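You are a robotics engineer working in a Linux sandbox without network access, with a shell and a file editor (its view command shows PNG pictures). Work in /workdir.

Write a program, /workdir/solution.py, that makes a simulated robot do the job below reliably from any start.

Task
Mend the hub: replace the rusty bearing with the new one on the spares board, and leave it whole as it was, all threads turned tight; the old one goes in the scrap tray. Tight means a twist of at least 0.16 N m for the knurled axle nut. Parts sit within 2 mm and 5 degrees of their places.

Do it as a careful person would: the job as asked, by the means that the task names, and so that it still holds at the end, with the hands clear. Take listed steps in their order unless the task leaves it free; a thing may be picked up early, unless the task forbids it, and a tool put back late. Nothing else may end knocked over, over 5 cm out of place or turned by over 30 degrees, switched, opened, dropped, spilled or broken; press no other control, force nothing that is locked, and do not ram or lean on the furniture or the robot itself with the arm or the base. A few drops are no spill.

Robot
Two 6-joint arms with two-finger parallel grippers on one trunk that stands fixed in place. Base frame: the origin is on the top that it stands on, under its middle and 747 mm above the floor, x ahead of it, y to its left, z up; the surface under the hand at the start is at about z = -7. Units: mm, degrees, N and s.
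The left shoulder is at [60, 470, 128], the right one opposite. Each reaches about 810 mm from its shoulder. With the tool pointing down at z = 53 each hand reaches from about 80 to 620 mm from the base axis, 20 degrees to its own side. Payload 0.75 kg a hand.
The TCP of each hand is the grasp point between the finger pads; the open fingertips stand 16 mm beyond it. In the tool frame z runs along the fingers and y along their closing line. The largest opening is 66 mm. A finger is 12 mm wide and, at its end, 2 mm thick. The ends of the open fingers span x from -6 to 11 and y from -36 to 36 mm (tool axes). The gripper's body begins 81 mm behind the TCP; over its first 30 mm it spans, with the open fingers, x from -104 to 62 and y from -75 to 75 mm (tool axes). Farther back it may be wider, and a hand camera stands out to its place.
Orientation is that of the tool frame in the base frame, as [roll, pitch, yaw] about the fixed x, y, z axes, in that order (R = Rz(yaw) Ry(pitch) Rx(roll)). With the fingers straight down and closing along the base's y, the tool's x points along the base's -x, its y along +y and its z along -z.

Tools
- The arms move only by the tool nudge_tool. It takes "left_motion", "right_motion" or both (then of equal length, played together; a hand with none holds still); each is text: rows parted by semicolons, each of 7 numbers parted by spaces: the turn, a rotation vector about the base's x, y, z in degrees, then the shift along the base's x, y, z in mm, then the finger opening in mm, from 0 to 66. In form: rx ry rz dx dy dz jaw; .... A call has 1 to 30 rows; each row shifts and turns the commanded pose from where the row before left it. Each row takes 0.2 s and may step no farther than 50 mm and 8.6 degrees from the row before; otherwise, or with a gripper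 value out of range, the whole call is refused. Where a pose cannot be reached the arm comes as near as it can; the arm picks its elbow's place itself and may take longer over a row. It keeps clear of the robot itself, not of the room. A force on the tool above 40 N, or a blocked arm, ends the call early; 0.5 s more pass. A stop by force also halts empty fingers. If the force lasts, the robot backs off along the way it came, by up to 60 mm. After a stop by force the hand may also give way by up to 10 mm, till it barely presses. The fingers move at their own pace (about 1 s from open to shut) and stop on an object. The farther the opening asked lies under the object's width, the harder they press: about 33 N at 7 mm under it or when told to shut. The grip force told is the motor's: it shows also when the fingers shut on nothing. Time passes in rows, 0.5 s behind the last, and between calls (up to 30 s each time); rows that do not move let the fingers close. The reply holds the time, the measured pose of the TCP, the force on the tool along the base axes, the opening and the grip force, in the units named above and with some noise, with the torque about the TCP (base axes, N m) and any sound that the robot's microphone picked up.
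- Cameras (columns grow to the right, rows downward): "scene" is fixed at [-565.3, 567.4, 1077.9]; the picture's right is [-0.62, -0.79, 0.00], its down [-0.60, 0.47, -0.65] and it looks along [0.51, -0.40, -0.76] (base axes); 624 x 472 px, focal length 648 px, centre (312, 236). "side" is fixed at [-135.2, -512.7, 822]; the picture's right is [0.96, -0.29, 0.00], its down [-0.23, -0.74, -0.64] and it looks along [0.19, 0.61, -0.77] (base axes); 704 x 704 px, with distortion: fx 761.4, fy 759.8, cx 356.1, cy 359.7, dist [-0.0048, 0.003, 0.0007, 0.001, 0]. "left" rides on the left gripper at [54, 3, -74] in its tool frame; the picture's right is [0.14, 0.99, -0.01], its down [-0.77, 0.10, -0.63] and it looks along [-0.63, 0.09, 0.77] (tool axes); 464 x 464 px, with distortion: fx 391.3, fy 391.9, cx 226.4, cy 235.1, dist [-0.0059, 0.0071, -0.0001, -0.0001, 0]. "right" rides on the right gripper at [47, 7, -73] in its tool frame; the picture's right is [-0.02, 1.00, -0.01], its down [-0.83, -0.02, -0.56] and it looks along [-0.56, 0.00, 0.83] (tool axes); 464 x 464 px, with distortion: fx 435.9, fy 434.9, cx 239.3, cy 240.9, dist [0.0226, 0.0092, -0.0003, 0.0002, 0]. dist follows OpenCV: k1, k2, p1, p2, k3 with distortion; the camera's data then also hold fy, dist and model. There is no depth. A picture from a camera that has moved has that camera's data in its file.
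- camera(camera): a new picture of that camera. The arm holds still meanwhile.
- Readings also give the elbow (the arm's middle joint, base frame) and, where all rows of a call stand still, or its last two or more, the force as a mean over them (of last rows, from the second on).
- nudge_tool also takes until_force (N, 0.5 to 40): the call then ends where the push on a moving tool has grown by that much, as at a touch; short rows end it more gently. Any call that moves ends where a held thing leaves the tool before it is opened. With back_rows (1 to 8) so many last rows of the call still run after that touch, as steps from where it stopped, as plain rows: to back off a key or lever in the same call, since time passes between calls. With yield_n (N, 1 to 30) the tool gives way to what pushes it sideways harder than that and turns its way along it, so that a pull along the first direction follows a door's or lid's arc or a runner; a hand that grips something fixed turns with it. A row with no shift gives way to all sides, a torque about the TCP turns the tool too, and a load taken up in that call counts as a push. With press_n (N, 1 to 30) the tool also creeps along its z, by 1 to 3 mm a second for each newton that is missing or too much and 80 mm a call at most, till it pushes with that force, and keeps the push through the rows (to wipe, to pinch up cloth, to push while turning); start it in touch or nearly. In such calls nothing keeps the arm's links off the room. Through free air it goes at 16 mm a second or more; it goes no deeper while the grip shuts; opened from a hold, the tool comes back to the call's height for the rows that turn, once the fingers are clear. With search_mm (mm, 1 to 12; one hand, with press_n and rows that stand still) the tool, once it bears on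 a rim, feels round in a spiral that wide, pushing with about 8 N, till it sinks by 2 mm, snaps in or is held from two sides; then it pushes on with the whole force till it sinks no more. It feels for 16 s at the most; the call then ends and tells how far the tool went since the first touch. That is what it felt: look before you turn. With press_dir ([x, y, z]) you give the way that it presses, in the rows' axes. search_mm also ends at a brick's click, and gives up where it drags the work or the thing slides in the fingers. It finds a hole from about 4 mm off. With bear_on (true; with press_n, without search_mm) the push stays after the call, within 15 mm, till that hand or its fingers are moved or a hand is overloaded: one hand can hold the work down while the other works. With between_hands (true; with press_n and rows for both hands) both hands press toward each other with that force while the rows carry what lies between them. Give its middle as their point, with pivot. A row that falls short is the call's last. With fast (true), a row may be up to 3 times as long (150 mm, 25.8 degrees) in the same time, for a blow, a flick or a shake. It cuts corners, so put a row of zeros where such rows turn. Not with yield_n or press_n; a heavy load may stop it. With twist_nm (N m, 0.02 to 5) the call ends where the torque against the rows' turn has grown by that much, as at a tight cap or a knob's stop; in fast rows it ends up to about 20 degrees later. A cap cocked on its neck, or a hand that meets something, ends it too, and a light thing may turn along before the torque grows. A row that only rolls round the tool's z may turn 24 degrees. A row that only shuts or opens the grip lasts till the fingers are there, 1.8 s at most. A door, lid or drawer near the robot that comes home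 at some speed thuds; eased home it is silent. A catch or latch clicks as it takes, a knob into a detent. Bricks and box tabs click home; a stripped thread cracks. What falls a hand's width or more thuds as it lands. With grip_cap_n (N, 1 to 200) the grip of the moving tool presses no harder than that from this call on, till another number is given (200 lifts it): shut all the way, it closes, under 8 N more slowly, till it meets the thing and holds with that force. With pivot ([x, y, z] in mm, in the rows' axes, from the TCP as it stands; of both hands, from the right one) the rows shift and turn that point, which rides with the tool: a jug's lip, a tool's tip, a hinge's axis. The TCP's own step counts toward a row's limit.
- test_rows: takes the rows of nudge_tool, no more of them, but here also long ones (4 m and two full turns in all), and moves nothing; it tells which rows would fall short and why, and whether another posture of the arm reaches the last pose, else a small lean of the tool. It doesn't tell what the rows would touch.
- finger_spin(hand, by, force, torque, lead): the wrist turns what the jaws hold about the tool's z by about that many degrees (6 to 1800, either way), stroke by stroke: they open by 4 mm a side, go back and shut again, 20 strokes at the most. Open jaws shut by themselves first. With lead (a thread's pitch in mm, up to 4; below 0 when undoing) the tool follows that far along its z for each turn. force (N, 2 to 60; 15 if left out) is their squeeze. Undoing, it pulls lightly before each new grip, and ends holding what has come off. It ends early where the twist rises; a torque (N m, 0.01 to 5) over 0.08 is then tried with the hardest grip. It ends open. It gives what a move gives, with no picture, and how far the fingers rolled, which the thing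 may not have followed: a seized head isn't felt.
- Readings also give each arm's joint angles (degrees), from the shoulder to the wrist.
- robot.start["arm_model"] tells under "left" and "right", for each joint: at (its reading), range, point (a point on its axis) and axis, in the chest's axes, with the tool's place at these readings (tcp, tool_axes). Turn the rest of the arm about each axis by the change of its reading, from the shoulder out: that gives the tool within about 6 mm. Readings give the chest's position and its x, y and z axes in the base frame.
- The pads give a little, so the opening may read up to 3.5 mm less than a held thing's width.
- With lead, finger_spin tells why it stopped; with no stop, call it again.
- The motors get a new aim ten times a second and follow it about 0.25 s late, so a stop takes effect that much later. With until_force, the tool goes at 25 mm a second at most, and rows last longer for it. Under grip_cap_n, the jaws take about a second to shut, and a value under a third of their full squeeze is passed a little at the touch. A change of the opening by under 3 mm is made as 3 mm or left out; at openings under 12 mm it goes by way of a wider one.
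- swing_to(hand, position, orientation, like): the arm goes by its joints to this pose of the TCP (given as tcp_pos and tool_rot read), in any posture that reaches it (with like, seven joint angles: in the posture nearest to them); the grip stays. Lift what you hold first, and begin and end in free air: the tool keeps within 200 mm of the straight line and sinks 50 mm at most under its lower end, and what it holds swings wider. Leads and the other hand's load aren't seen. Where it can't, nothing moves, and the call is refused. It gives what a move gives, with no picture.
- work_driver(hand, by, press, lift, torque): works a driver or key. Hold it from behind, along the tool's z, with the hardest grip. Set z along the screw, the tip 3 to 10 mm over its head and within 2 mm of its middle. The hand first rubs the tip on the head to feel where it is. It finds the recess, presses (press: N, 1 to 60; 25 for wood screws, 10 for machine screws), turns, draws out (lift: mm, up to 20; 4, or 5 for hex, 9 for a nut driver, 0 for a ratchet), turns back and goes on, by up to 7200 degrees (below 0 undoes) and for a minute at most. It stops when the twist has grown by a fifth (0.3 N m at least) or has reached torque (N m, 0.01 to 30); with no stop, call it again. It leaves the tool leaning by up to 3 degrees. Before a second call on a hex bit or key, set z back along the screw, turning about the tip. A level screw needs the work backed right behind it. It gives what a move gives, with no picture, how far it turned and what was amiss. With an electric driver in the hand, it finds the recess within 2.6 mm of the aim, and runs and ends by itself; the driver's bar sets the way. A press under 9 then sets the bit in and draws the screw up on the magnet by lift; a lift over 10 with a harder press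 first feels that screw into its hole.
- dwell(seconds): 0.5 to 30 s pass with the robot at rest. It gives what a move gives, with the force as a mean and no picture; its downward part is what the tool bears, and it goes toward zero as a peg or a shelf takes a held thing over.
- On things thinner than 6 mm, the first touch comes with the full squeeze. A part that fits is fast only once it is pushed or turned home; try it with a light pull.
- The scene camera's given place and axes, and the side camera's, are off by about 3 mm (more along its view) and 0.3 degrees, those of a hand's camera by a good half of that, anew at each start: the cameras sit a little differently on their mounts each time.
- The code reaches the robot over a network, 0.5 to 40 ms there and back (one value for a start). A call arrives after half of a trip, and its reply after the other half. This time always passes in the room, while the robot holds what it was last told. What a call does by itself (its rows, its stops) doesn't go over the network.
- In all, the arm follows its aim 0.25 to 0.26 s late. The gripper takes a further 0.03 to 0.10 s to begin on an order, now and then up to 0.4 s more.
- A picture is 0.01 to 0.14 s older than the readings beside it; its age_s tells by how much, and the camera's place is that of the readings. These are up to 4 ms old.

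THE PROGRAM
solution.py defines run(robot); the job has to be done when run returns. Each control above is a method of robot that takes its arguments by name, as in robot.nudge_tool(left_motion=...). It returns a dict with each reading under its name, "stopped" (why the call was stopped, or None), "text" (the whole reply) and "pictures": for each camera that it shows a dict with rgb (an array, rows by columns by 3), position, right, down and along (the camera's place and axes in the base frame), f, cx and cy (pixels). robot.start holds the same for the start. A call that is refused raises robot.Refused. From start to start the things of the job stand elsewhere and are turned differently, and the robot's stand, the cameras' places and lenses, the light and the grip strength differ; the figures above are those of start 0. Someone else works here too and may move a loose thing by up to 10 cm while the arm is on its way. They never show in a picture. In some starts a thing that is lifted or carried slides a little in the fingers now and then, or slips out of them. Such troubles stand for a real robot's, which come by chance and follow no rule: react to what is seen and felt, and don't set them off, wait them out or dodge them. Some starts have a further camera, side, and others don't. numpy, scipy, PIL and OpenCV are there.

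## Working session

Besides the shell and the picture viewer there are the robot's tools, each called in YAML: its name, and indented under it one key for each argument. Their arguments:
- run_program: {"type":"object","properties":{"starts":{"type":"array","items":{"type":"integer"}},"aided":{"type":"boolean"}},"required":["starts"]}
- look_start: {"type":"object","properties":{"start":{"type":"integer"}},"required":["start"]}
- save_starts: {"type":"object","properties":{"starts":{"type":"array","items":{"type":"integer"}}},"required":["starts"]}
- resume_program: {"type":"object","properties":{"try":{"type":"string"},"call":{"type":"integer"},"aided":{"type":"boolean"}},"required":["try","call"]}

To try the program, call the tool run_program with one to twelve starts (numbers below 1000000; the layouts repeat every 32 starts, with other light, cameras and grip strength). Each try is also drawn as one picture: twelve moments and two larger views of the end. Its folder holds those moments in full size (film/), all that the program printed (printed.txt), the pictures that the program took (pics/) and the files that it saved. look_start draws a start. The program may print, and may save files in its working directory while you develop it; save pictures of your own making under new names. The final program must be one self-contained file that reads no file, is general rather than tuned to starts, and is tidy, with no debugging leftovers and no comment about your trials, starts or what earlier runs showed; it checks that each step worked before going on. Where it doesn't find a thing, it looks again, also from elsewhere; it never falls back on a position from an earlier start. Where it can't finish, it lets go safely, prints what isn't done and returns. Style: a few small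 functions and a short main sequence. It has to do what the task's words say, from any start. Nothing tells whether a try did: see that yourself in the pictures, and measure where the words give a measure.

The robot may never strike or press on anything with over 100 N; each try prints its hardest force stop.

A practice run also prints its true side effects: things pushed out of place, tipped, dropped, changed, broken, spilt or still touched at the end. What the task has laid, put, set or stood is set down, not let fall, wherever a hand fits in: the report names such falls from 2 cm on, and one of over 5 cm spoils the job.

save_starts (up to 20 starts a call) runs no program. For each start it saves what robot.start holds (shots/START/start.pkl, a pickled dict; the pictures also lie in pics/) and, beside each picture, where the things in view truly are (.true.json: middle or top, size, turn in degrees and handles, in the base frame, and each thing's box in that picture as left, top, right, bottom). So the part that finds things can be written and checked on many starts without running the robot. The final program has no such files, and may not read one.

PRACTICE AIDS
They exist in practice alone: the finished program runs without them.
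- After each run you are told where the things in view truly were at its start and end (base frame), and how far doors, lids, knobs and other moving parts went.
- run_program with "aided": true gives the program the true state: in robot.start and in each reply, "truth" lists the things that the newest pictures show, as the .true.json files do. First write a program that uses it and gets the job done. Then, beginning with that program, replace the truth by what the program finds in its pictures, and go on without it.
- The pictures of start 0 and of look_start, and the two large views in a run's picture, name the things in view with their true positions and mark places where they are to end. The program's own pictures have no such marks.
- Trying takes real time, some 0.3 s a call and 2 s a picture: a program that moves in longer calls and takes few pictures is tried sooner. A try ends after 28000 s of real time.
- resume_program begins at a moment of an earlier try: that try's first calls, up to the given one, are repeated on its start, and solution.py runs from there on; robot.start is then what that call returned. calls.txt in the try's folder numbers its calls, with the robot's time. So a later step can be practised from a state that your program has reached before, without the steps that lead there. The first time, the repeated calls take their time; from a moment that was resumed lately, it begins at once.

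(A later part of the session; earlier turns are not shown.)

```bash
cd /workdir && cat src/g_hub.py src/c_arm.py src/d_bench.py
```

```text
# ---------------------------------------------------------------- work on the axle

STROKE = 160                # the wrist turns the nut from this angle to its opposite
TIGHT = 0.16                # N m
BEARING_FELT = 122.6        # height of the fingertips on an upper bearing that is home


def lift_clear(bench, arm):
    """Draw the load up and off the axle."""
    rise = bench.on_axle(AXLE.height)[2] - (arm.pose @ arm.hold)[2, 3]
    level = frame(arm.pose[:3, 3], arm.target[:3, :3])
    if arm.creep(raised(level, rise + 6), stride=6, force=6) > 4:
        raise Trouble(f'the {arm.load.name} sticks on the axle')
    arm.move(raised(level, rise + 30))
    if not arm.holds:
        raise Trouble(f'the {arm.load.name} has slipped from the fingers')


def grip_on_axle(bench, part, leans):
    """Grip the topmost part on the axle."""
    arm = bench.worker
    find_hub(bench)
    rest = frame(bench.on_axle(part.seat))
    over = (AXLE.height - part.seat - part.height) * bench.size
    pose = bench.posture(arm, grips(bench, arm, part, rest, leans), [AXLE], part.width + 18, over + 50)
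    bench.travel(arm, withdrawn(pose, over + 50) @ frame([leans[0], 0, 0]))
    if not sees_hub(bench, arm.view(), 6):
        raise Trouble('the hub is no longer where it was')
    moved = frame(bench.on_axle(part.seat) - rest[:3, 3])
    grasp(bench, arm, part, moved @ rest, moved @ pose, over)


def hold_shell(bench):
    """Let the helper take hold of the shell's barrel from the side and bear down on it."""
    arm = bench.helper
    find_hub(bench)
    place = bench.on_axle(BARREL)
    poses = (pointing(place, arm.heading(place) + swing, lean) for swing in SWINGS[:7] for lean in (70, 64))
    pose = bench.posture(arm, poses, [AXLE], 66, 0)
    arm.jaw = 66
    bench.travel(arm, withdrawn(pose, 60))
    view = arm.view()
    spotted = (spot_hub(bench, view, bench.hub + shift, 15, (5, 5, 5, 1)) for shift in lattice((0, 0, 15), 2.5))
    margin, foot = max(spotted, key=itemgetter(0))
    if margin < -0.05:
        raise Trouble('the hub is no longer where it was')
    note(' helper sees', foot - bench.hub, np.degrees(arm.joints))  #D
    arm.busy = True
    arm.move(frame(foot - bench.hub) @ pose, 4)
    arm.grip(15)
    note(' helper holds', arm.width, gap(arm.pose, frame(foot - bench.hub) @ pose)[:3], truth('stand'))  #D
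    if abs(arm.width - 29 * bench.size) > 4:
        raise Trouble('the fingers missed the hub shell')
    while arm.force < 19 and arm.pull > -28:
        arm.pull -= 4
        arm.play([], rest=2)
        note('  bear', arm.pull, gap(arm.pose, arm.target)[:3], arm.reply[arm.hand + '_force'], truth('stand'), level=2)  #D


def twist_out(arm):
    """Twist the gripped bearing to and fro under a growing pull till it comes out of the shell."""
    gripped, angle = arm.pose, np.degrees(arm.goal[5])
    for stroke in range(22):
        arm.pull = 5 + 0.7 * stroke
        arm.roll(angle + 8 * (-1) ** stroke, rise=0.5, step=3)
        note('  pull', arm.pull, gap(arm.pose, gripped)[:3], arm.force, arm.twist, arm.width, truth('rusty', 'shell'), level=2)  #D
        if arm.pose[2, 3] > gripped[2, 3] + 6.5:
            return arm.relax()
    raise Trouble(f'the {arm.load.name} sticks in the shell')


def take_off(bench, part):
    """Take the topmost part off the axle."""
    if part is NUT:
        unscrew(bench)
    else:
        if part.seat == UPPER_SEAT:
            hold_shell(bench)
        grip_on_axle(bench, part, (30, 25, 38) if part.seat == LOWER_SEAT else (0,))
        if bench.helper.busy:
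            twist_out(bench.worker)
        lift_clear(bench, bench.worker)
    bench.stack.remove(part)
    if bench.helper.busy:
        back_off(bench.helper)


def over_axle(bench, part):
    """Bring a part over the axle's end, looking at both on the way; gives the tool pose at which they touch."""
    arm = bench.worker
    fetch(bench, part, arm)
    find_hub(bench)
    rest = bench.posture(arm, carries(arm, bench.on_axle(part.seat)), [AXLE], part.width + 14, 100) @ arm.hold
    rest[:3, 3] = bench.on_axle(AXLE.height - part.bore)
    arm.move(raised(rest @ inv(arm.hold), part.bore * bench.size + 14), 12)
    check_load(bench, arm)
    if arm.creep(raised(rest @ inv(arm.hold), 7), stride=8) > 2:
        raise Trouble(f'the {part.name} does not go over the axle')
    return rest @ inv(arm.hold)


def enter(bench, pose, caught):
    """Try the load on the axle's end, each time where it is then likeliest to fit, till it has caught."""
    arm, spots = bench.worker, lattice((3.5, 3.5, 0), 0.25)
    belief = np.exp(-norm(spots, axis=1) / 0.6)
    near = np.exp(-(norm(spots[:, None] - spots, axis=2) / 0.8) ** 2)
    for attempt in range(7):
        aim = frame(spots[(near @ belief).argmax()]) @ pose
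        if attempt:
            arm.move(raised(aim, 10))
        left = arm.creep(raised(aim, -4))
        note(' enter', arm.load.name, attempt, 'left %.1f' % left, (inv(pose) @ arm.pose)[:2, 3])  #D
        tried = gap(arm.pose, pose)[:3] * [1, 1, 0]
        if caught(left):
            return
        belief *= 0.1 + ramp(norm(spots - tried, axis=1), 0.5, 1.3)
    raise Trouble(f'the {arm.load.name} does not go on the axle')


def slide_on(bench, part):
    """Slide a part down the axle to its seat."""
    arm = bench.worker
    pose = over_axle(bench, part)
    enter(bench, pose, lambda left: left < 1)
    depth = min((AXLE.height - part.seat - part.bore) * bench.size + 2, PALM + part.pinch)
    for _ in range(3):
        pose[:2, 3] = (pose[:2, 3] + arm.pose[:2, 3]) / 2
        left = arm.creep(raised(pose, -depth), stride=6, force=6)
        note(' slid', part.name, 'left %.1f' % left, 'high %.1f' % ((arm.pose @ arm.hold)[2, 3] - part.seat * bench.size))  #D
        if left < 9:
            bench.stack.append(part)
            return let_go(arm, max(bench.on_axle(AXLE.height)[2] - arm.pose[2, 3], 0) + 25)
        arm.relax()
    raise Trouble(f'the {part.name} sticks on the axle')


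def press_home(bench):
    """Press on the upper bearing with the fingertips till it is felt to be down on its seat."""
    arm = bench.worker
    pose = touch(bench, BEARING_FELT, 23)
    note(' before press', arm.pose[2, 3] - pose[2, 3])  #D
    for force in range(4, 52, 4):
        arm.pull = -force
        arm.play([], rest=2)
        high = arm.pose[2, 3] - pose[2, 3]
        note('  press', arm.pull, arm.force, round(high, 2), level=2)  #D
        if arm.force > (32 if high > 0.5 else 22):
            break
    note(' after press', high, arm.force)  #D
    arm.relax()
    arm.move(raised(pose, 55))
    if high > 1.4:
        raise Trouble('the upper bearing does not go home')


def grip_nut(bench, angle):
    """Grip the nut lightly with the wrist at an angle; gives its height above its seat."""
    arm = bench.worker
    arm.trim = np.zeros(6)
    arm.roll(angle, rise=13)
    arm.anchor()
    view = arm.view()
    bench.hub = spot_hub(bench, view, bench.hub, 2)[1] * [1, 1, 0]
    high = height_on_axle(bench, view, NUT, 14)
    if high is None:
        raise Trouble('the nut is not seen on the axle')
    rest = raised(frame(bench.on_axle(NUT.seat)), high)
    if arm.creep(frame(apply(rest, [0, 0, NUT.pinch]), arm.target[:3, :3]), stride=4) > 3:
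        raise Trouble('the fingers do not get round the nut')
    arm.span = NUT.width * bench.size
    arm.grip(arm.span - 4.5)
    if not arm.holds:
        raise Trouble('the fingers missed the nut')
    arm.hold = inv(arm.pose) @ rest
    note(' nut %.1f' % high, bench.hub[:2], arm.hold[:3, 3], arm.width, arm.squeeze, truth('nut', 'stand'), level=2)  #D
    return high


def approach_nut(bench):
    arm = bench.worker
    find_hub(bench)
    place = bench.on_axle(AXLE.height) + [0, 0, 20]
    arm.jaw = NUT.width * bench.size + 20
    arm.move(pointing(place, arm.heading(place)))


def nut_is_free(bench):
    """Whether the gripped nut follows a light pull."""
    arm = bench.worker
    left = arm.creep(raised(frame(arm.pose[:3, 3], arm.target[:3, :3]), 4), force=3)
    note(' pull left %.1f' % left, level=2)  #D
    arm.relax()
    return left < 1.5


def unscrew(bench):
    """Turn the nut off the axle, stroke by stroke."""
    arm = bench.worker
    approach_nut(bench)
    for stroke in range(12):
        high = grip_nut(bench, STROKE)
        if stroke == 0:
            arm.grip(arm.jaw - 6)
            arm.roll(STROKE - 40, step=6)
            arm.grip(arm.jaw + 6)
        arm.roll(-STROKE)
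        if high > (AXLE.height - NUT.seat) * bench.size - 2 * PITCH and nut_is_free(bench):
            arm.load = NUT
            arm.grip(arm.jaw - 6)
            return arm.move(raised(arm.target, 30))
        arm.grip(arm.width + 20)
    raise Trouble('the nut does not come off')


def tighten(arm):
    """Turn the gripped nut on in small steps; tells whether several of them needed more than the twist asked."""
    arm.grip(0)
    excess = 0
    for angle in np.arange(np.degrees(arm.goal[5]) + 2, STROKE + 8, 2)[:25]:
        arm.roll(angle, step=1, rest=2)
        excess = max(excess + arm.twist - TIGHT, 0)
        note('  tighten %.0f lag %.2f' % (angle, np.degrees(arm.goal[5] + arm.trim[5] - arm.joints[5])), arm.twist, [t['yaw'] for t in TRUTH['now'] if 'axle' in t['name']], level=2)  #D
        if excess > 0.3:
            return True
    return False


def start_nut(bench, nut):
    """Set the nut on the axle's end and give it a first turn, so that it holds against a light pull."""
    arm = bench.worker

    def caught(_):
        angle = np.degrees(arm.goal[5])
        arm.roll(STROKE, rise=-1, step=16)
        if not nut_is_free(bench):
            return True
        arm.roll(angle, rise=4)
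        return False

    enter(bench, over_axle(bench, nut), caught)
    bench.stack.append(nut)
    let_go(arm, 35)


def screw_down(bench):
    """Turn the nut down stroke by stroke till it is tight, and see that it is on its seat."""
    arm = bench.worker
    approach_nut(bench)
    for _ in range(16):
        high = grip_nut(bench, -STROKE)
        sweep, step = (2 * STROKE, 22) if high > 2 * PITCH else (195, 7)
        turned = arm.roll(sweep - STROKE, rise=-min(PITCH * sweep / 320, high), step=step, twist_nm=0.1)
        tight = not turned and tighten(arm)
        arm.grip(arm.width + 20)
        if tight:
            break
    arm.move(raised(arm.target, 35))
    high = height_on_axle(bench, find_hub(bench), NUT, 14)
    note(' nut end', high)  #D
    if not tight or high is None or high > 1.8:
        raise Trouble('the nut is not tight on its seat')


# ---------------------------------------------------------------- moving

PINCH, TIP, PALM = 12, 4, 86                                # from the pinch point to the TCP, fingertips and palm
SAG = np.radians([0, 22, 13, 13, 13, 0]) / 10000            # of each joint, per mm of lever
GIVE = 0.001 / np.array([43, 265, 227, 37, 37, 10])         # and per mm of lever and N on the tool
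FRICTION = np.radians([0.14, 0, 0.39, 0.16, 0.18, 0.15])    # how far a joint's aim must lead to move it
LOADED = np.radians([0, 0.0017, 0, 0, 0, 0])                # and how much more per mm of lever
LIMITS = np.radians([[-170, -88, 14, -85, -100, -175], [170, 78, 165, 85, 122, 175]])
STRAIGHT = np.radians(15)                                   # the least bend of the wrist for a straight move
CRANK = (0, -11.2, 0, 11.2, 0, 0, 0)                        # what the joints read when the arm stands straight
HOPS = (0, 40, 100, 180, 200)                               # how high a way across the table may rise
HAND = np.array([(0, 0, -127, 38), (0, 0, -172, 40), (0, 0, -212, 45), (0, 50, -112, 30), (0, -50, -112, 30),
                 (55, 5, -91, 13), (-50, 0, -134, 16), (-84, 0, -129, 30)])     # spheres: x, y, z, radius
FINGER = np.array([(13, 10, -57, 15), (-13, 10, -57, 15), (0, 5, -24, 13), (0, 2, -4, 4)])
FINGER_CORNERS = np.array([(8, 0, 6), (-4, 0, 6), (8, 4, 6), (30, 3, -56), (-22, 5, -56), (30, 20, -56)])


class Arm:
    """One arm: its kinematics with their calibration, and moves that allow for sag and joint friction."""

    def __init__(self, robot, hand):
        self.robot, self.hand = robot, hand
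        model = robot.start['arm_model'][hand]
        joints = np.array([model['point'][k] for k in (1, 3, 5)] + [model['tcp']])
        self.shoulder = joints[0] + robot.start['chest position']
        self.links = norm(np.diff(joints, axis=0), axis=1) + [0, 0, PINCH]
        self.offset, self.base, self.barred, self.veer = np.zeros(6), frame([0, 0, 4]), [], 0
        self.jaw, self.load, self.hold, self.span, self.busy = 66, None, None, 0, False
        self.senses = np.where([1, 0, 0, 1, 0, 1], model['axis'][0][2], 1)
        side = np.sign(self.shoulder[1])
        self.home = pointing(self.shoulder + [270, -60 * side, 190], -12 * side)
        self.read(robot.start)
        self.mount = self.bracket = inv(self.reading) @ camera_pose(robot.start['pictures'][hand])
        self.aim = self.reading
        self.wake()

    def wake(self):
        """Start afresh from where the arm stands."""
        self.goal, self.trim, self.lead, self.pull = self.joints, np.zeros(6), np.zeros(6), 0
        self.anchor()

    def anchor(self):
        """Command the present goal outright, because the sum of many relative steps drifts."""
        aim = self.aim_for(self.goal)
        angles = Rotation.from_matrix(aim[:3, :3]).as_euler('xyz', degrees=True)
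        posture = np.insert(self.senses * np.degrees(self.goal), 2, 0) + CRANK
        with suppress(self.robot.Refused):
            self.read(self.robot.swing_to(hand=self.hand, position=apply(aim, [0, 0, -PINCH]).tolist(),
                                          orientation=angles.tolist(), like=posture.tolist()))
            self.aim = aim
            heard(self, self.reply)  #D
        if self.aim is not aim: note('  ! anchor refused')  #D

    def chain(self, joints):
        """The elbow's place and the tool's pose as the motors read them."""
        upper, fore = Rotation.from_euler('ZY', [joints[:2], [joints[0], joints[1] + joints[2]]]).as_matrix()
        tool = fore @ Rotation.from_euler('ZYZ', joints[3:]).as_matrix()
        elbow = self.shoulder + upper[:, 2] * self.links[0]
        return elbow, frame(elbow + fore[:, 2] * self.links[1] + tool[:, 2] * self.links[2], tool)

    def solve(self, pose):
        """The inverse of chain."""
        upper, fore, hand = self.links
        x, y, z = pose[:3, 3] - pose[:3, 2] * hand - self.shoulder
        bend = np.arccos(np.clip((x * x + y * y + z * z - upper ** 2 - fore ** 2) / (2 * upper * fore), -1, 1))
        lean = np.arctan2(np.hypot(x, y), z) - np.arctan2(fore * np.sin(bend), upper + fore * np.cos(bend))
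        wrist = Rotation.from_euler('ZY', [np.arctan2(y, x), lean + bend]).as_matrix().T @ pose[:3, :3]
        twist = (np.arctan2(wrist[1, 2], wrist[0, 2]) + np.pi / 2) % np.pi - np.pi / 2
        wrist = turn([0, 0, -twist]) @ wrist
        return np.array([np.arctan2(y, x), lean, bend, twist,
< truncated lines 334-377 >
...  lever = np.array([self.chain(joints + step)[1][2, 3] for step in np.eye(6) / 1000])
        lever = 1000 * (lever - self.chain(joints)[1][2, 3])
        lead = (FRICTION + LOADED * abs(lever)) * self.lead
        return self.chain(joints + self.trim + lead + (SAG + GIVE * self.pull) * lever)[1]

    def play(self, path, rest=0, **options):
        """Run through a list of joint goals and then some rows at rest; tells whether no twist stopped it."""
        rows, tcp = [], frame([0, 0, -PINCH])
        path = [self.goal] + list(path)
        for index, joints in enumerate(path):
            ahead = path[min(index + 2, len(path) - 1)] - self.goal
            self.lead = np.clip(self.lead + ahead / np.radians(0.16), -1, 1)
            aim = self.aim_for(joints)
            step = gap(aim @ tcp, self.aim @ tcp)
            count = 1 if options.get('fast') else int(max(norm(step[:3]) / 45, norm(step[3:]) / 0.14)) + 1
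            rows += [[*np.degrees(step[3:] / count), *step[:3] / count, self.jaw]] * count
            self.goal, self.aim = joints, aim
        rows += [[0] * 6 + [self.jaw]] * rest
        for first in range(0, len(rows), 30):
            text = ';'.join(' '.join(f'{value:.4f}' for value in row) for row in rows[first:first + 30])
            try:
                reply = self.robot.nudge_tool(**{self.hand + '_motion': text}, **options)
            except self.robot.Refused as refusal:
                raise Trouble(f'a move of the {self.hand} arm was refused') from refusal
            self.read(reply)
            heard(self, reply)  #D
            if reply['stopped'] or 'out of reach' in reply['text']:
                self.goal, self.aim = self.joints, self.reading
                self.barred += [self.joints] * ('out of reach' in reply['text'])
                if 'torque grew' in reply['text']:
                    return False
                raise Trouble(f'the {self.hand} arm was stopped on its way')
        return True

    def follow(self, path):
        """Run through joint goals in free air; where the wrist is nearly straight, only a swing keeps its posture."""
        for straight, piece in groupby(path, key=lambda joints: abs(joints[4]) < STRAIGHT):
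            piece = list(piece)
            if straight:
                for self.goal in piece[::-2][::-1]:
                    self.anchor()
            else:
                self.play(piece)
        self.anchor()

    def line(self, pose, step):
        """Joint goals along the straight line to a pose."""
        way = gap(pose, self.target)
        count = int(max(norm(way[:3]) / step, norm(way[3:]) / np.radians(5))) + 1
        return [self.joints_for(shifted(self.target, way * share)) for share in np.linspace(0, 1, count + 1)[1:]]

    def curve(self, *knots):
        """Joint goals along a smooth curve through the given ones."""
        spline = CubicSpline(np.linspace(0, 1, len(knots)), knots)
        sweep = [self.pose_at(joints) for joints in spline(np.linspace(0, 1, 9))]
        steps = np.array([gap(*pair) for pair in zip(sweep[1:], sweep)])
        count = int(8 * max(norm(steps[:, :3], axis=1).max() / 25, norm(steps[:, 3:], axis=1).max() / 0.11)) + 1
        return list(spline(np.linspace(0, 1, count + 1)[1:]))

    def above(self, pose, height):
        """The pose raised by a height; for the greatest, the home pose swung to its side."""
        if height < HOPS[-1]:
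            return raised(pose, height)
        return self.pose_at(np.r_[self.joints_for(pose)[0], self.joints_for(self.home)[1:]])

    def route(self, pose, lift, drop, inward):
        """Joint goals that lead up, across with a bulge toward the shoulder, and down to a pose."""
        start, end = self.joints_for(self.above(self.target, lift)), self.joints_for(self.above(pose, drop))
        middle = self.pose_at((start + end) / 2)
        bulge = frame(apply(upright([0, 0, 0], self.heading(middle[:3, 3])), [-inward, 0, 0]))
        middle = self.joints_for(bulge @ middle) if inward else (start + end) / 2
        return self.curve(self.goal, start) + self.curve(start, middle, end) + self.curve(end, self.joints_for(pose))

    def move(self, pose, step=8):
        self.play(self.line(pose, step))

    def creep(self, pose, stride=1, force=4):
        """Inch straight up or down to a pose, unless the resistance grows by force first; gives the mm left."""
        way = np.sign(self.pose[2, 3] - pose[2, 3])
        height, left, free = way * (self.target[2, 3] - pose[2, 3]), abs(self.pose[2, 3] - pose[2, 3]), [8 - way]
        trace = []  #D
        while left > 0.4 and height > -10:
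            height -= np.clip(left / 3, 1, stride)
            astray = gap(self.target, self.pose) * [1, 1, 0, 0.5, 0.5, 0.5]
            self.trim = np.clip(self.trim + self.joints_for(shifted(self.target, astray / 2)) - self.goal, -0.03, 0.03)
            self.move(raised(pose, way * height), 3)
            before, left = left, way * (self.pose[2, 3] - pose[2, 3])
            trace.append('%.1f/%.0f' % (left, way * self.force))  #D
            if before - left > 0.6:
                free.append(way * self.force)
            if way * self.force > np.median(free) + force:
                break
        note('   creep', int(way), ' '.join(trace), 'aim', round(height, 1), gap(self.pose, pose)[:2], 'trim', np.degrees(self.trim).round(1), level=2)  #D
        return left

    def relax(self):
        """Stay where the arm is without pushing."""
        self.goal = self.joints_for(raised(self.target, self.pose[2, 3] - self.target[2, 3]))
        self.trim, self.lead, self.pull = self.joints - self.goal, np.zeros(6), 0
        self.play([])

    def grip(self, jaw):
        self.jaw = np.clip(jaw, 0, 66)
        self.relax()
        self.play([], rest=1)

    def roll(self, angle, rise=0, step=22, **options):
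        """Turn the last joint to an angle, while the tool rises."""
        end = self.joints_for(raised(self.target, rise))
        end[5] = np.radians(angle)
        count = int(np.degrees(abs(end[5] - self.goal[5])) / step) + 1
        return self.play(np.linspace(self.goal, end, count + 1)[1:], fast=step > 8, **options)

    def view(self, past_load=True):
        """A picture from the hand's camera, in which the fingers and as a rule the load do not count."""
        picture = self.robot.camera(camera=self.hand)['pictures'][self.hand]
        self.joints = self.solve(camera_pose(picture) @ inv(self.bracket))
        view = View(picture, self.pose @ self.mount)
        for side in (1, -1):
            view.hide(apply(self.pose, (FINGER_CORNERS + [0, self.width / 2 + bool(self.load), 0]) * [1, side, 1]))
        if self.load and past_load:
            view.hide(apply(self.pose @ self.hold, self.load.rims * [1.16, 1.16, 1.05]))
        return view


# ---------------------------------------------------------------- the bench and ways across it

CELL = 4
CELLS = np.stack(np.meshgrid(np.arange(-700, 700, CELL), np.arange(-700, 700, CELL), [0], indexing='ij'), -1)[:, :, 0]
LEAFLET_DEPTH, LEAFLET_WIDTH, LEAFLET_HEIGHT, LEAFLET_LEAN = 193, 420, 265, 0.5
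PLINTH_MIDDLE, PLINTH_HALF = np.array([-60, 0, -128]), (160, 105, 93)      # of an arm, from its shoulder
TRUNK = np.array([(0, 0, 25, 58), (0, 0, 75, 40)] + [(22 - 0.3 * z, 0, z, 29) for z in range(110, 700, 20)])


def outside(points, middle, half_sizes):
    """How far points lie outside a box."""
    return norm(np.maximum(abs(points - middle) - half_sizes, 0), axis=1)


def distances(place):
    return norm((CELLS - place)[..., :2], axis=2)


def plan(view, image, height=0):
    """What an image of the view holds over each cell of the table, at a height."""
    return view.sample(image, view.project(CELLS + [0, 0, height]))


def find_leaflet(views):
    """The pose of the leaflet's lower edge, where a white face toward the robot stands out against the table."""
    contrasts, places = [view.colour('white') - view.colour('bare') for view in views], CELLS[::2, ::2]
    layers = {z: sum(plan(*each, z) for each in zip(views, contrasts))[::2, ::2] for z in (-40, -15, -4, 4, 30, 80)}
    best = -np.inf, None
    for yaw in range(0, 360, 4):
        turned = upright([0, 0, 0], yaw)
        score = np.where((abs(places) < [480, 300, 1]).all(2) & (places @ turned[:3, 0] > 0), 0, -np.inf)
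        for z, y in product(layers, range(-252, 253, 12)):
            spot = apply(turned, [LEAFLET_LEAN * z, y, 0])[:2] / (2 * CELL)
            weight = -1 if z < 0 else 1 if abs(y) < LEAFLET_WIDTH / 2 else -3
            score += weight * np.roll(layers[z], -spot.round().astype(int), (0, 1))
        if score.max() > best[0]:
            best = score.max(), upright(places.reshape(-1, 3)[score.argmax()], yaw)
    return best[1]


class Bench:
    """What is known of the table, the hub on it and the parts that are off the hub."""

    def __init__(self, robot):
        self.robot, self.arms = robot, [Arm(robot, 'left'), Arm(robot, 'right')]
        self.worker, self.helper = self.arms
        self.hub, self.size = None, 1.
        self.stack, self.loose = [SPACER, SHELL, BEARING, CAP, NUT], {}
        self.bare, self.leaflet = np.zeros(CELLS.shape[:2], bool), None

    def on_axle(self, height):
        """The place on the hub's axis at a nominal height."""
        return self.hub + [0, 0, height * self.size]

    def other(self, arm):
        return self.arms[arm is self.arms[0]]

    def nearest(self, place):
        return min(self.arms, key=lambda arm: norm(arm.shoulder - place))

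    def holder(self, part):
        return next((arm for arm in self.arms if arm.load is part), None)

    def overview(self):
        """Fresh pictures of the fixed cameras; they are also entered in the map of bare table."""
        pictures = [self.robot.camera(camera=name)['pictures'][name]
                    for name in self.robot.start['pictures'] if name not in ('left', 'right')]
        views = [View(picture, raised(camera_pose(picture), 4)) for picture in pictures]
        for view in views:
            self.bare |= ndimage.binary_opening(plan(view, view.colour('bare')) > 0.9, iterations=2)
        return views

    def obstacles(self, arm, spare=(), at_once=False):
        """Spheres round the trunk, the other arm, the hub and the loose parts, except those to spare."""
        other = self.other(arm)
        balls = [TRUNK] + [[(*each.shoulder, 82)] for each in self.arms]
        joints = other.joints if other.busy or at_once else other.joints_for(other.home)
        balls.append(other.spheres(joints, other.width))
        if self.hub is not None and AXLE not in spare:
            balls.append([(*self.hub[:2], z * self.size, r) for z, r in ((-45, 85), (60, 32), (105, 32), (140, 20))])
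        for part, pose in self.loose.items():
            if part not in spare:
                sunk = part.radius ** 2 / 28
                balls.append([(*apply(pose, [0, 0, part.height * self.size - sunk]), np.hypot(part.radius, sunk) + 3)])
        return np.vstack(balls)

    def clearance(self, arm, path, obstacles, jaw, floor=-np.inf):
        """The least room in mm that the arm and its load have along a list of joint goals."""
        room = []
        for joints in path:
            balls = arm.spheres(joints, jaw)
            room += [3 * np.degrees(np.minimum(joints - LIMITS[0], LIMITS[1] - joints).min()),
                     abs(arm.shoulder[1]) + 108 - (abs(balls[:, 1]) + balls[:, 3]).max(),
                     (balls[:13, 2] - balls[:13, 3]).min() - 10, norm(balls[7, :2] - arm.shoulder[:2]) - 110]
            if arm.load:
                lowest = apply(arm.pose_at(joints) @ arm.hold, [0, 0, arm.load.radius / 2])
                balls = np.vstack([balls, [*lowest, arm.load.radius + 2]])
            room += [(outside(balls[:, :3], each.shoulder + PLINTH_MIDDLE, PLINTH_HALF) - balls[:, 3]).min()
                     for each in self.arms]
            apart = norm(balls[:, None, :3] - obstacles[:, :3], axis=2) - balls[:, 3:] - obstacles[:, 3]
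            x, y, z = apply(inv(self.leaflet), balls[:, :3]).T
            off_leaflet = np.max([0.9 * (LEAFLET_LEAN * z - x) - 8, x - LEAFLET_DEPTH, abs(y) - LEAFLET_WIDTH / 2 - 20,
                                  z - LEAFLET_HEIGHT - 5], axis=0) - balls[:, 3]
            room += [apart.min(), off_leaflet.min(), (balls[:, 2] - balls[:, 3]).min() - floor]
        return min(room)

    def roomiest(self, arm, poses, spare=(), jaw=66, rise=50, least=0):
        """Of tool poses in order of liking, the first with ample room there and above, else the roomiest."""
        obstacles, best = self.obstacles(arm, spare), (None, least)
        for pose in poses:
            path = [arm.joints_for(each) for each in (pose, raised(pose, rise), withdrawn(pose, rise))]
            if any(abs(each[4]) < STRAIGHT or any(norm(each - bar) < 0.25 for bar in arm.barred) for each in path):
                continue
            room = self.clearance(arm, path, obstacles, jaw)
            if room > best[1]:
                best = pose, room + 3
            if room > 15:
                break
        return best[0]

    def fits(self, arm, poses, *details):
        return self.roomiest(arm, poses, *details) is not None

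    def posture(self, arm, poses, *details):
        pose = self.roomiest(arm, poses, *details)
        if pose is None:
            raise NoRoom(f'the {arm.hand} arm has no room or reach')
        return pose

    def travel(self, arm, pose):
        """Take the arm to a pose by the shortest way that is clear; an idle other arm makes room first."""
        if pose is not arm.home and not self.other(arm).busy:
            self.rest(self.other(arm))
        obstacles, best = self.obstacles(arm, at_once=True), (None, -np.inf)
        ends = [self.clearance(arm, [end], obstacles, arm.jaw, 10) for end in (arm.goal, arm.joints_for(pose))]
        for detour in sorted(product(HOPS, HOPS, (0, 70, 160)), key=sum):
            path = arm.route(pose, *detour)
            room = self.clearance(arm, path[2 * int(ends[0] < 0):], obstacles, arm.jaw, 10)
            if room > best[1] + 2:
                best = path, room
            if room > np.clip(min(ends) - 2, 5, 20):
                break
        note('   travel', arm.hand, pose[:3, 3], np.degrees(arm.joints_for(pose)).round(), 'room', round(best[1]), 'ends', round(min(ends)), len(best[0]), level=1 if best[1] < 0 else 2)  #D
        if best[1] < min(-8, ends[0]):
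            raise NoRoom(f'the {arm.hand} arm finds no clear way')
        arm.trim = np.zeros(6)
        arm.follow(best[0])

    def rest(self, arm):
        """Put the arm aside, if it is not there yet; the other one goes first if it is in the way."""
        if norm(gap(arm.home, arm.pose)[:3]) > 40:
            with suppress(NoRoom):
                return self.travel(arm, arm.home)
            for each in (self.other(arm), arm):
                if not each.busy:
                    self.travel(each, each.home)
```

```bash
cd /workdir && for s in 113 123; do echo == $s; grep -E 'new bearing|TROUB|STEP' runs/056_start$s/all.txt | cut -c1-230 | head -40; done
```

```text
== 113
2/2 STEP survey [('axle st', 69, -148, 70, 0)]
32/40 STEP calibrate_helper [('axle st', 69, -148, 70, 0)]
62/91 STEP gauge_fingers [('axle st', 69, -148, 70, 0)]
84/115 STEP remove axle nut [('axle st', 69, -148, 70, 0), ('knurled', 69, -148, 138, 0)]
190/242 STEP remove dust cap [('axle st', 69, -148, 70, 0), ('dust ca', 69, -148, 123, 0)]
244/300 STEP inspect_bearings [('axle st', 69, -148, 70, 0)]
247/304 STEP remove rusty bearing [('axle st', 69, -148, 70, 0), ('bearing', 181, -376, 11, 29), ('rusty b', 69, -147, 112, 0)]
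340/436 STEP mount new bearing [('axle st', 69, -148, 70, 0), ('bearing', 70, -148, 50, 0), ('bearing', 181, -376, 11, 29), ('rusty b', 195, 142, 8, 0)]
343/443   see loose new bearing [ 177.1  -373.52    2.21] [ 21.4 -15.6] 0.93 scores [0.76 0.76 0.93] p42
347/455   see loose new bearing [ 183.9  -377.13    2.95] [-0.1 -0.1] 0.93 scores [0.91 0.93 0.93] p43
347/455 TROUBLE the right arm has no room or reach | mount:1616 slide_on:1375 over_axle:1343 fetch:1223 pick_up:1102 posture:711
354/464 STEP mount new bearing [('axle st', 69, -148, 70, 0), ('bearing', 70, -148, 50, 0), ('bearing', 181, -376, 11, 29), ('rusty b', 195, 142, 8, 0)]
358/473   see loose new bearing [ 179.   -373.27    4.85] [ 15.8 -22. ] 0.92 scores [0.77 0.77 0.92] p44
362/486   see loose new bearing [ 182.15 -374.28    6.  ] [ 12.5 -23.3] 0.92 scores [0.88 0.88 0.92] p45
363/489 TROUBLE the right arm was stopped on its way | mount:1616 slide_on:1375 over_axle:1343 fetch:1223 pick_up:1111 grasp:1057 move:534 play:491
370/496 STEP mount new bearing [('axle st', 69, -148, 70, 0), ('bearing', 70, -148, 50, 0), ('bearing', 181, -376, 11, 29), ('rusty b', 195, 142, 8, 0)]
374/506   see loose new bearing [ 178.21 -373.5     3.97] [ 17.3 -21.4] 0.92 scores [0.76 0.76 0.92] p46
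378/518   see loose new bearing [ 181.97 -373.87    6.56] [ 14.8 -26.5] 0.94 scores [0.9  0.83 0.94] p47
388/531  grasp new bearing 28.8 32.6 f 0.9 [-2.51 -0.66  7.87]
389/531   see hand new bearing [ 182.61 -373.79    6.57] [ 14.3 -26.1] 0.91 scores [0.91 0.82 0.71 0.74] slid [-0.25  0.25 -0.52  0.4  -0.61  0.14] free [-0.28  0.21 -0.55  0.69 -0.85  0.25] p48
394/541   see hand new bearing [ 264.17 -119.66   46.29] [-0.4 -0. ] 0.85 scores [0.85 0.79 0.68 0.69] slid [-0.3  -0.04  0.47  0.21 -0.27  0.08] free [-0.33 -0.07  0.49  0.36 -0.42  0.13] p49
413/560  set new bearing [ 263.87 -120.15    0.04]
419/566   see loose new bearing [ 264.22 -119.88   -1.44] [-1.9 -0.6] 0.93 scores [0.92 0.92 0.93] p50
429/579  grasp new bearing 28.8 33.3 f 0.5 [-1.17 -0.54  6.51]
430/579   see hand new bearing [ 263.82 -120.23   -0.36] [-0.8 -0.2] 0.9 scores [0.9  0.82 0.72 0.72] slid [ 0.66  0.19 -1.12 -0.54  1.03 -0.  ] free [ 0.86  0.23 -1.34 -0.71  1.41 -0.  ] p51
436/588   see hand new bearing [  69.51 -146.07  153.17] [0.3 0.9] 0.85 scores [0.85 0.77 0.67 0.67] slid [ 0.31  0.06 -0.35 -0.29  0.66 -0.  ] free [ 0.36  0.07 -0.41 -0.34  0.78 -0.  ] p53
452/603  enter new bearing 0 left -1.0 [0.52 0.17]
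459/610  slid new bearing left 4.3 high 2.3
494/647   see axle new bearing [  68.51 -147.6   109.31] [-0. -0.] 0.8 lift 1.18 p55
494/647  mounted new bearing 1.1829845282709925 [('axle st', 69, -148, 70, 0), ('bearing', 69, -148, 50, 0), ('bearing', 70, -148, 113, 3), ('rusty b', 195, 142, 8, 0)]
494/647 STEP mount dust cap [('axle st', 69, -148, 70, 0), ('dust ca', 189, -81, 6, 0)]
547/703 STEP mount axle nut [('axle st', 69, -148, 70, 0), ('knurled', 200, -169, 5, 0)]
== 123
2/2 STEP survey [('axle st', 191, 0, 61, 0)]
32/46 STEP calibrate_helper [('axle st', 191, 0, 61, 0)]
60/101 STEP gauge_fingers [('axle st', 191, 0, 61, 0)]
81/125 STEP remove axle nut [('axle st', 191, 0, 61, 0), ('knurled', 191, 0, 126, 0)]
250/335 STEP remove dust cap [('axle st', 190, 0, 61, 0), ('dust ca', 190, 0, 113, 0)]
305/394 STEP inspect_bearings [('axle st', 190, 0, 61, 0)]
308/398 STEP remove rusty bearing [('axle st', 190, 0, 61, 0), ('bearing', 213, -192, 0, 22), ('rusty b', 190, 0, 103, 0)]
449/588 STEP mount new bearing [('axle st', 190, 0, 61, 0), ('bearing', 213, -192, 0, 22), ('rusty b', 87, 220, -1, 0)]
454/600   see loose new bearing [ 194.03 -210.04   35.65] [57.2 -2.5] 0.03 scores [0.   0.   0.03] p49
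457/608   see loose new bearing [ 211.17 -192.54    0.82] [ 6.  20.8] 0.81 scores [0.   0.   0.81] p50
460/630   see loose new bearing [ 210.79 -190.6    -1.06] [-0.  0.] 0.93 scores [0.89 0.93 0.93] p51
463/635   see loose new bearing [ 216.51 -180.43  -21.37] [-0.  0.] 0.7 scores [0. 0. 0.] p52
463/635 TROUBLE the new bearing is no longer where it was | mount:1616 slide_on:1375 over_axle:1343 fetch:1223 pick_up:1107
470/642 STEP mount new bearing [('axle st', 190, 0, 61, 0), ('bearing', 190, 0, 41, 0), ('bearing', 213, -192, 0, 22), ('rusty b', 87, 220, -1, 0)]
473/645   see loose new bearing [ 210.22 -193.7     4.98] [ 7.9 20.3] 0.87 scores [0.   0.   0.86] p53
476/665   see loose new bearing [ 211.46 -191.     -0.56] [-3.4  4.3] 0.92 scores [0.88 0.91 0.92] p54
479/671   see loose new bearing [ 211.56 -182.4   -21.38] [0.  0.1] 0.79 scores [-0.  0.  0.] p55
479/671 TROUBLE the new bearing is no longer where it was | mount:1616 slide_on:1375 over_axle:1343 fetch:1223 pick_up:1107
486/679 STEP mount new bearing [('axle st', 190, 0, 61, 0), ('bearing', 213, -192, 0, 22), ('rusty b', 87, 220, -1, 0)]
489/682   see loose new bearing [ 222.51 -179.16  -23.16] [0.  0.1] 0.57 scores [0. 0. 0.] p56
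492/690   see loose new bearing [ 226.06 -185.73  -23.27] [0. 0.] 0.62 scores [0. 0. 0.] p57
499/704   see loose new bearing [ 223.58 -180.8   -23.94] [0. 0.] 0.6 scores [0. 0. 0.] p60
502/716   see loose new bearing [ 167.2  -370.63   48.61] [ 0.6 57.3] 0.12 scores [0.   0.   0.12] p61
505/744   see loose new bearing [ 217.47 -185.77  -28.5 ] [-0.   0.1] 0.87 scores [0. 0. 0.] p62
508/752   see loose new bearing [ 211.05 -195.59    7.1 ] [ 8.1 21.6] 0.73 scores [0.   0.   0.73] p63
511/772   see loose new bearing [ 210.37 -193.37    3.9 ] [ 7.9 21.2] 0.86 scores [0.   0.   0.85] p64
514/794   see loose new bearing [ 211.15 -190.44   -0.35] [-0.  0.] 0.94 scores [0.9  0.94 0.94] p65
517/799   see loose new bearing [ 218.33 -183.01  -18.29] [-0.   0.1] 0.72 scores [0. 0. 0.] p66
517/799 TROUBLE the new bearing is no longer where it was | mount:1616 slide_on:1375 over_axle:1343 fetch:1223 pick_up:1107
524/807 STEP mount new bearing [('axle st', 190, 0, 61, 0), ('bearing', 213, -192, 0, 22), ('rusty b', 87, 220, -1, 0)]
527/809   see loose new bearing [ 210.36 -193.69    5.18] [ 8.1 20.1] 0.88 scores [0.   0.   0.86] p67
530/830   see loose new bearing [ 211.22 -190.37   -0.98] [-0.  0.] 0.94 scores [0.9  0.94 0.94] p68
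533/836   see loose new bearing [ 216.01 -180.33  -21.26] [0. 0.] 0.72 scores [0. 0. 0.] p69
533/836 TROUBLE the new bearing is no longer where it was | mount:1616 slide_on:1375 over_axle:1343 fetch:1223 pick_up:1107
540/843 STEP mount new bearing [('axle st', 190, 0, 61, 0), ('bearing', 190, 0, 41, 0), ('bearing', 213, -192, 0, 22), ('rusty b', 87, 220, -1, 0)]
543/846   see loose new bearing [ 210.36 -174.19  -24.45] [0. 0.] 0.61 scores [0. 0. 0.] p70
546/854   see loose new bearing [ 211.52 -175.49  -23.67] [0.  0.1] 0.6 scores [0. 0. 0.] p71
553/867   see loose new bearing [ 212.24 -179.5   -19.64] [0.  0.1] 0.58 scores [0. 0. 0.] p74
556/874   see loose new bearing [ 208.68 -192.86    2.93] [ 8.2 19.6] 0.88 scores [0.   0.   0.88] p75
559/893   see loose new bearing [ 209.64 -193.88    4.77] [ 7.8 20.3] 0.89 scores [0.   0.   0.89] p76
```

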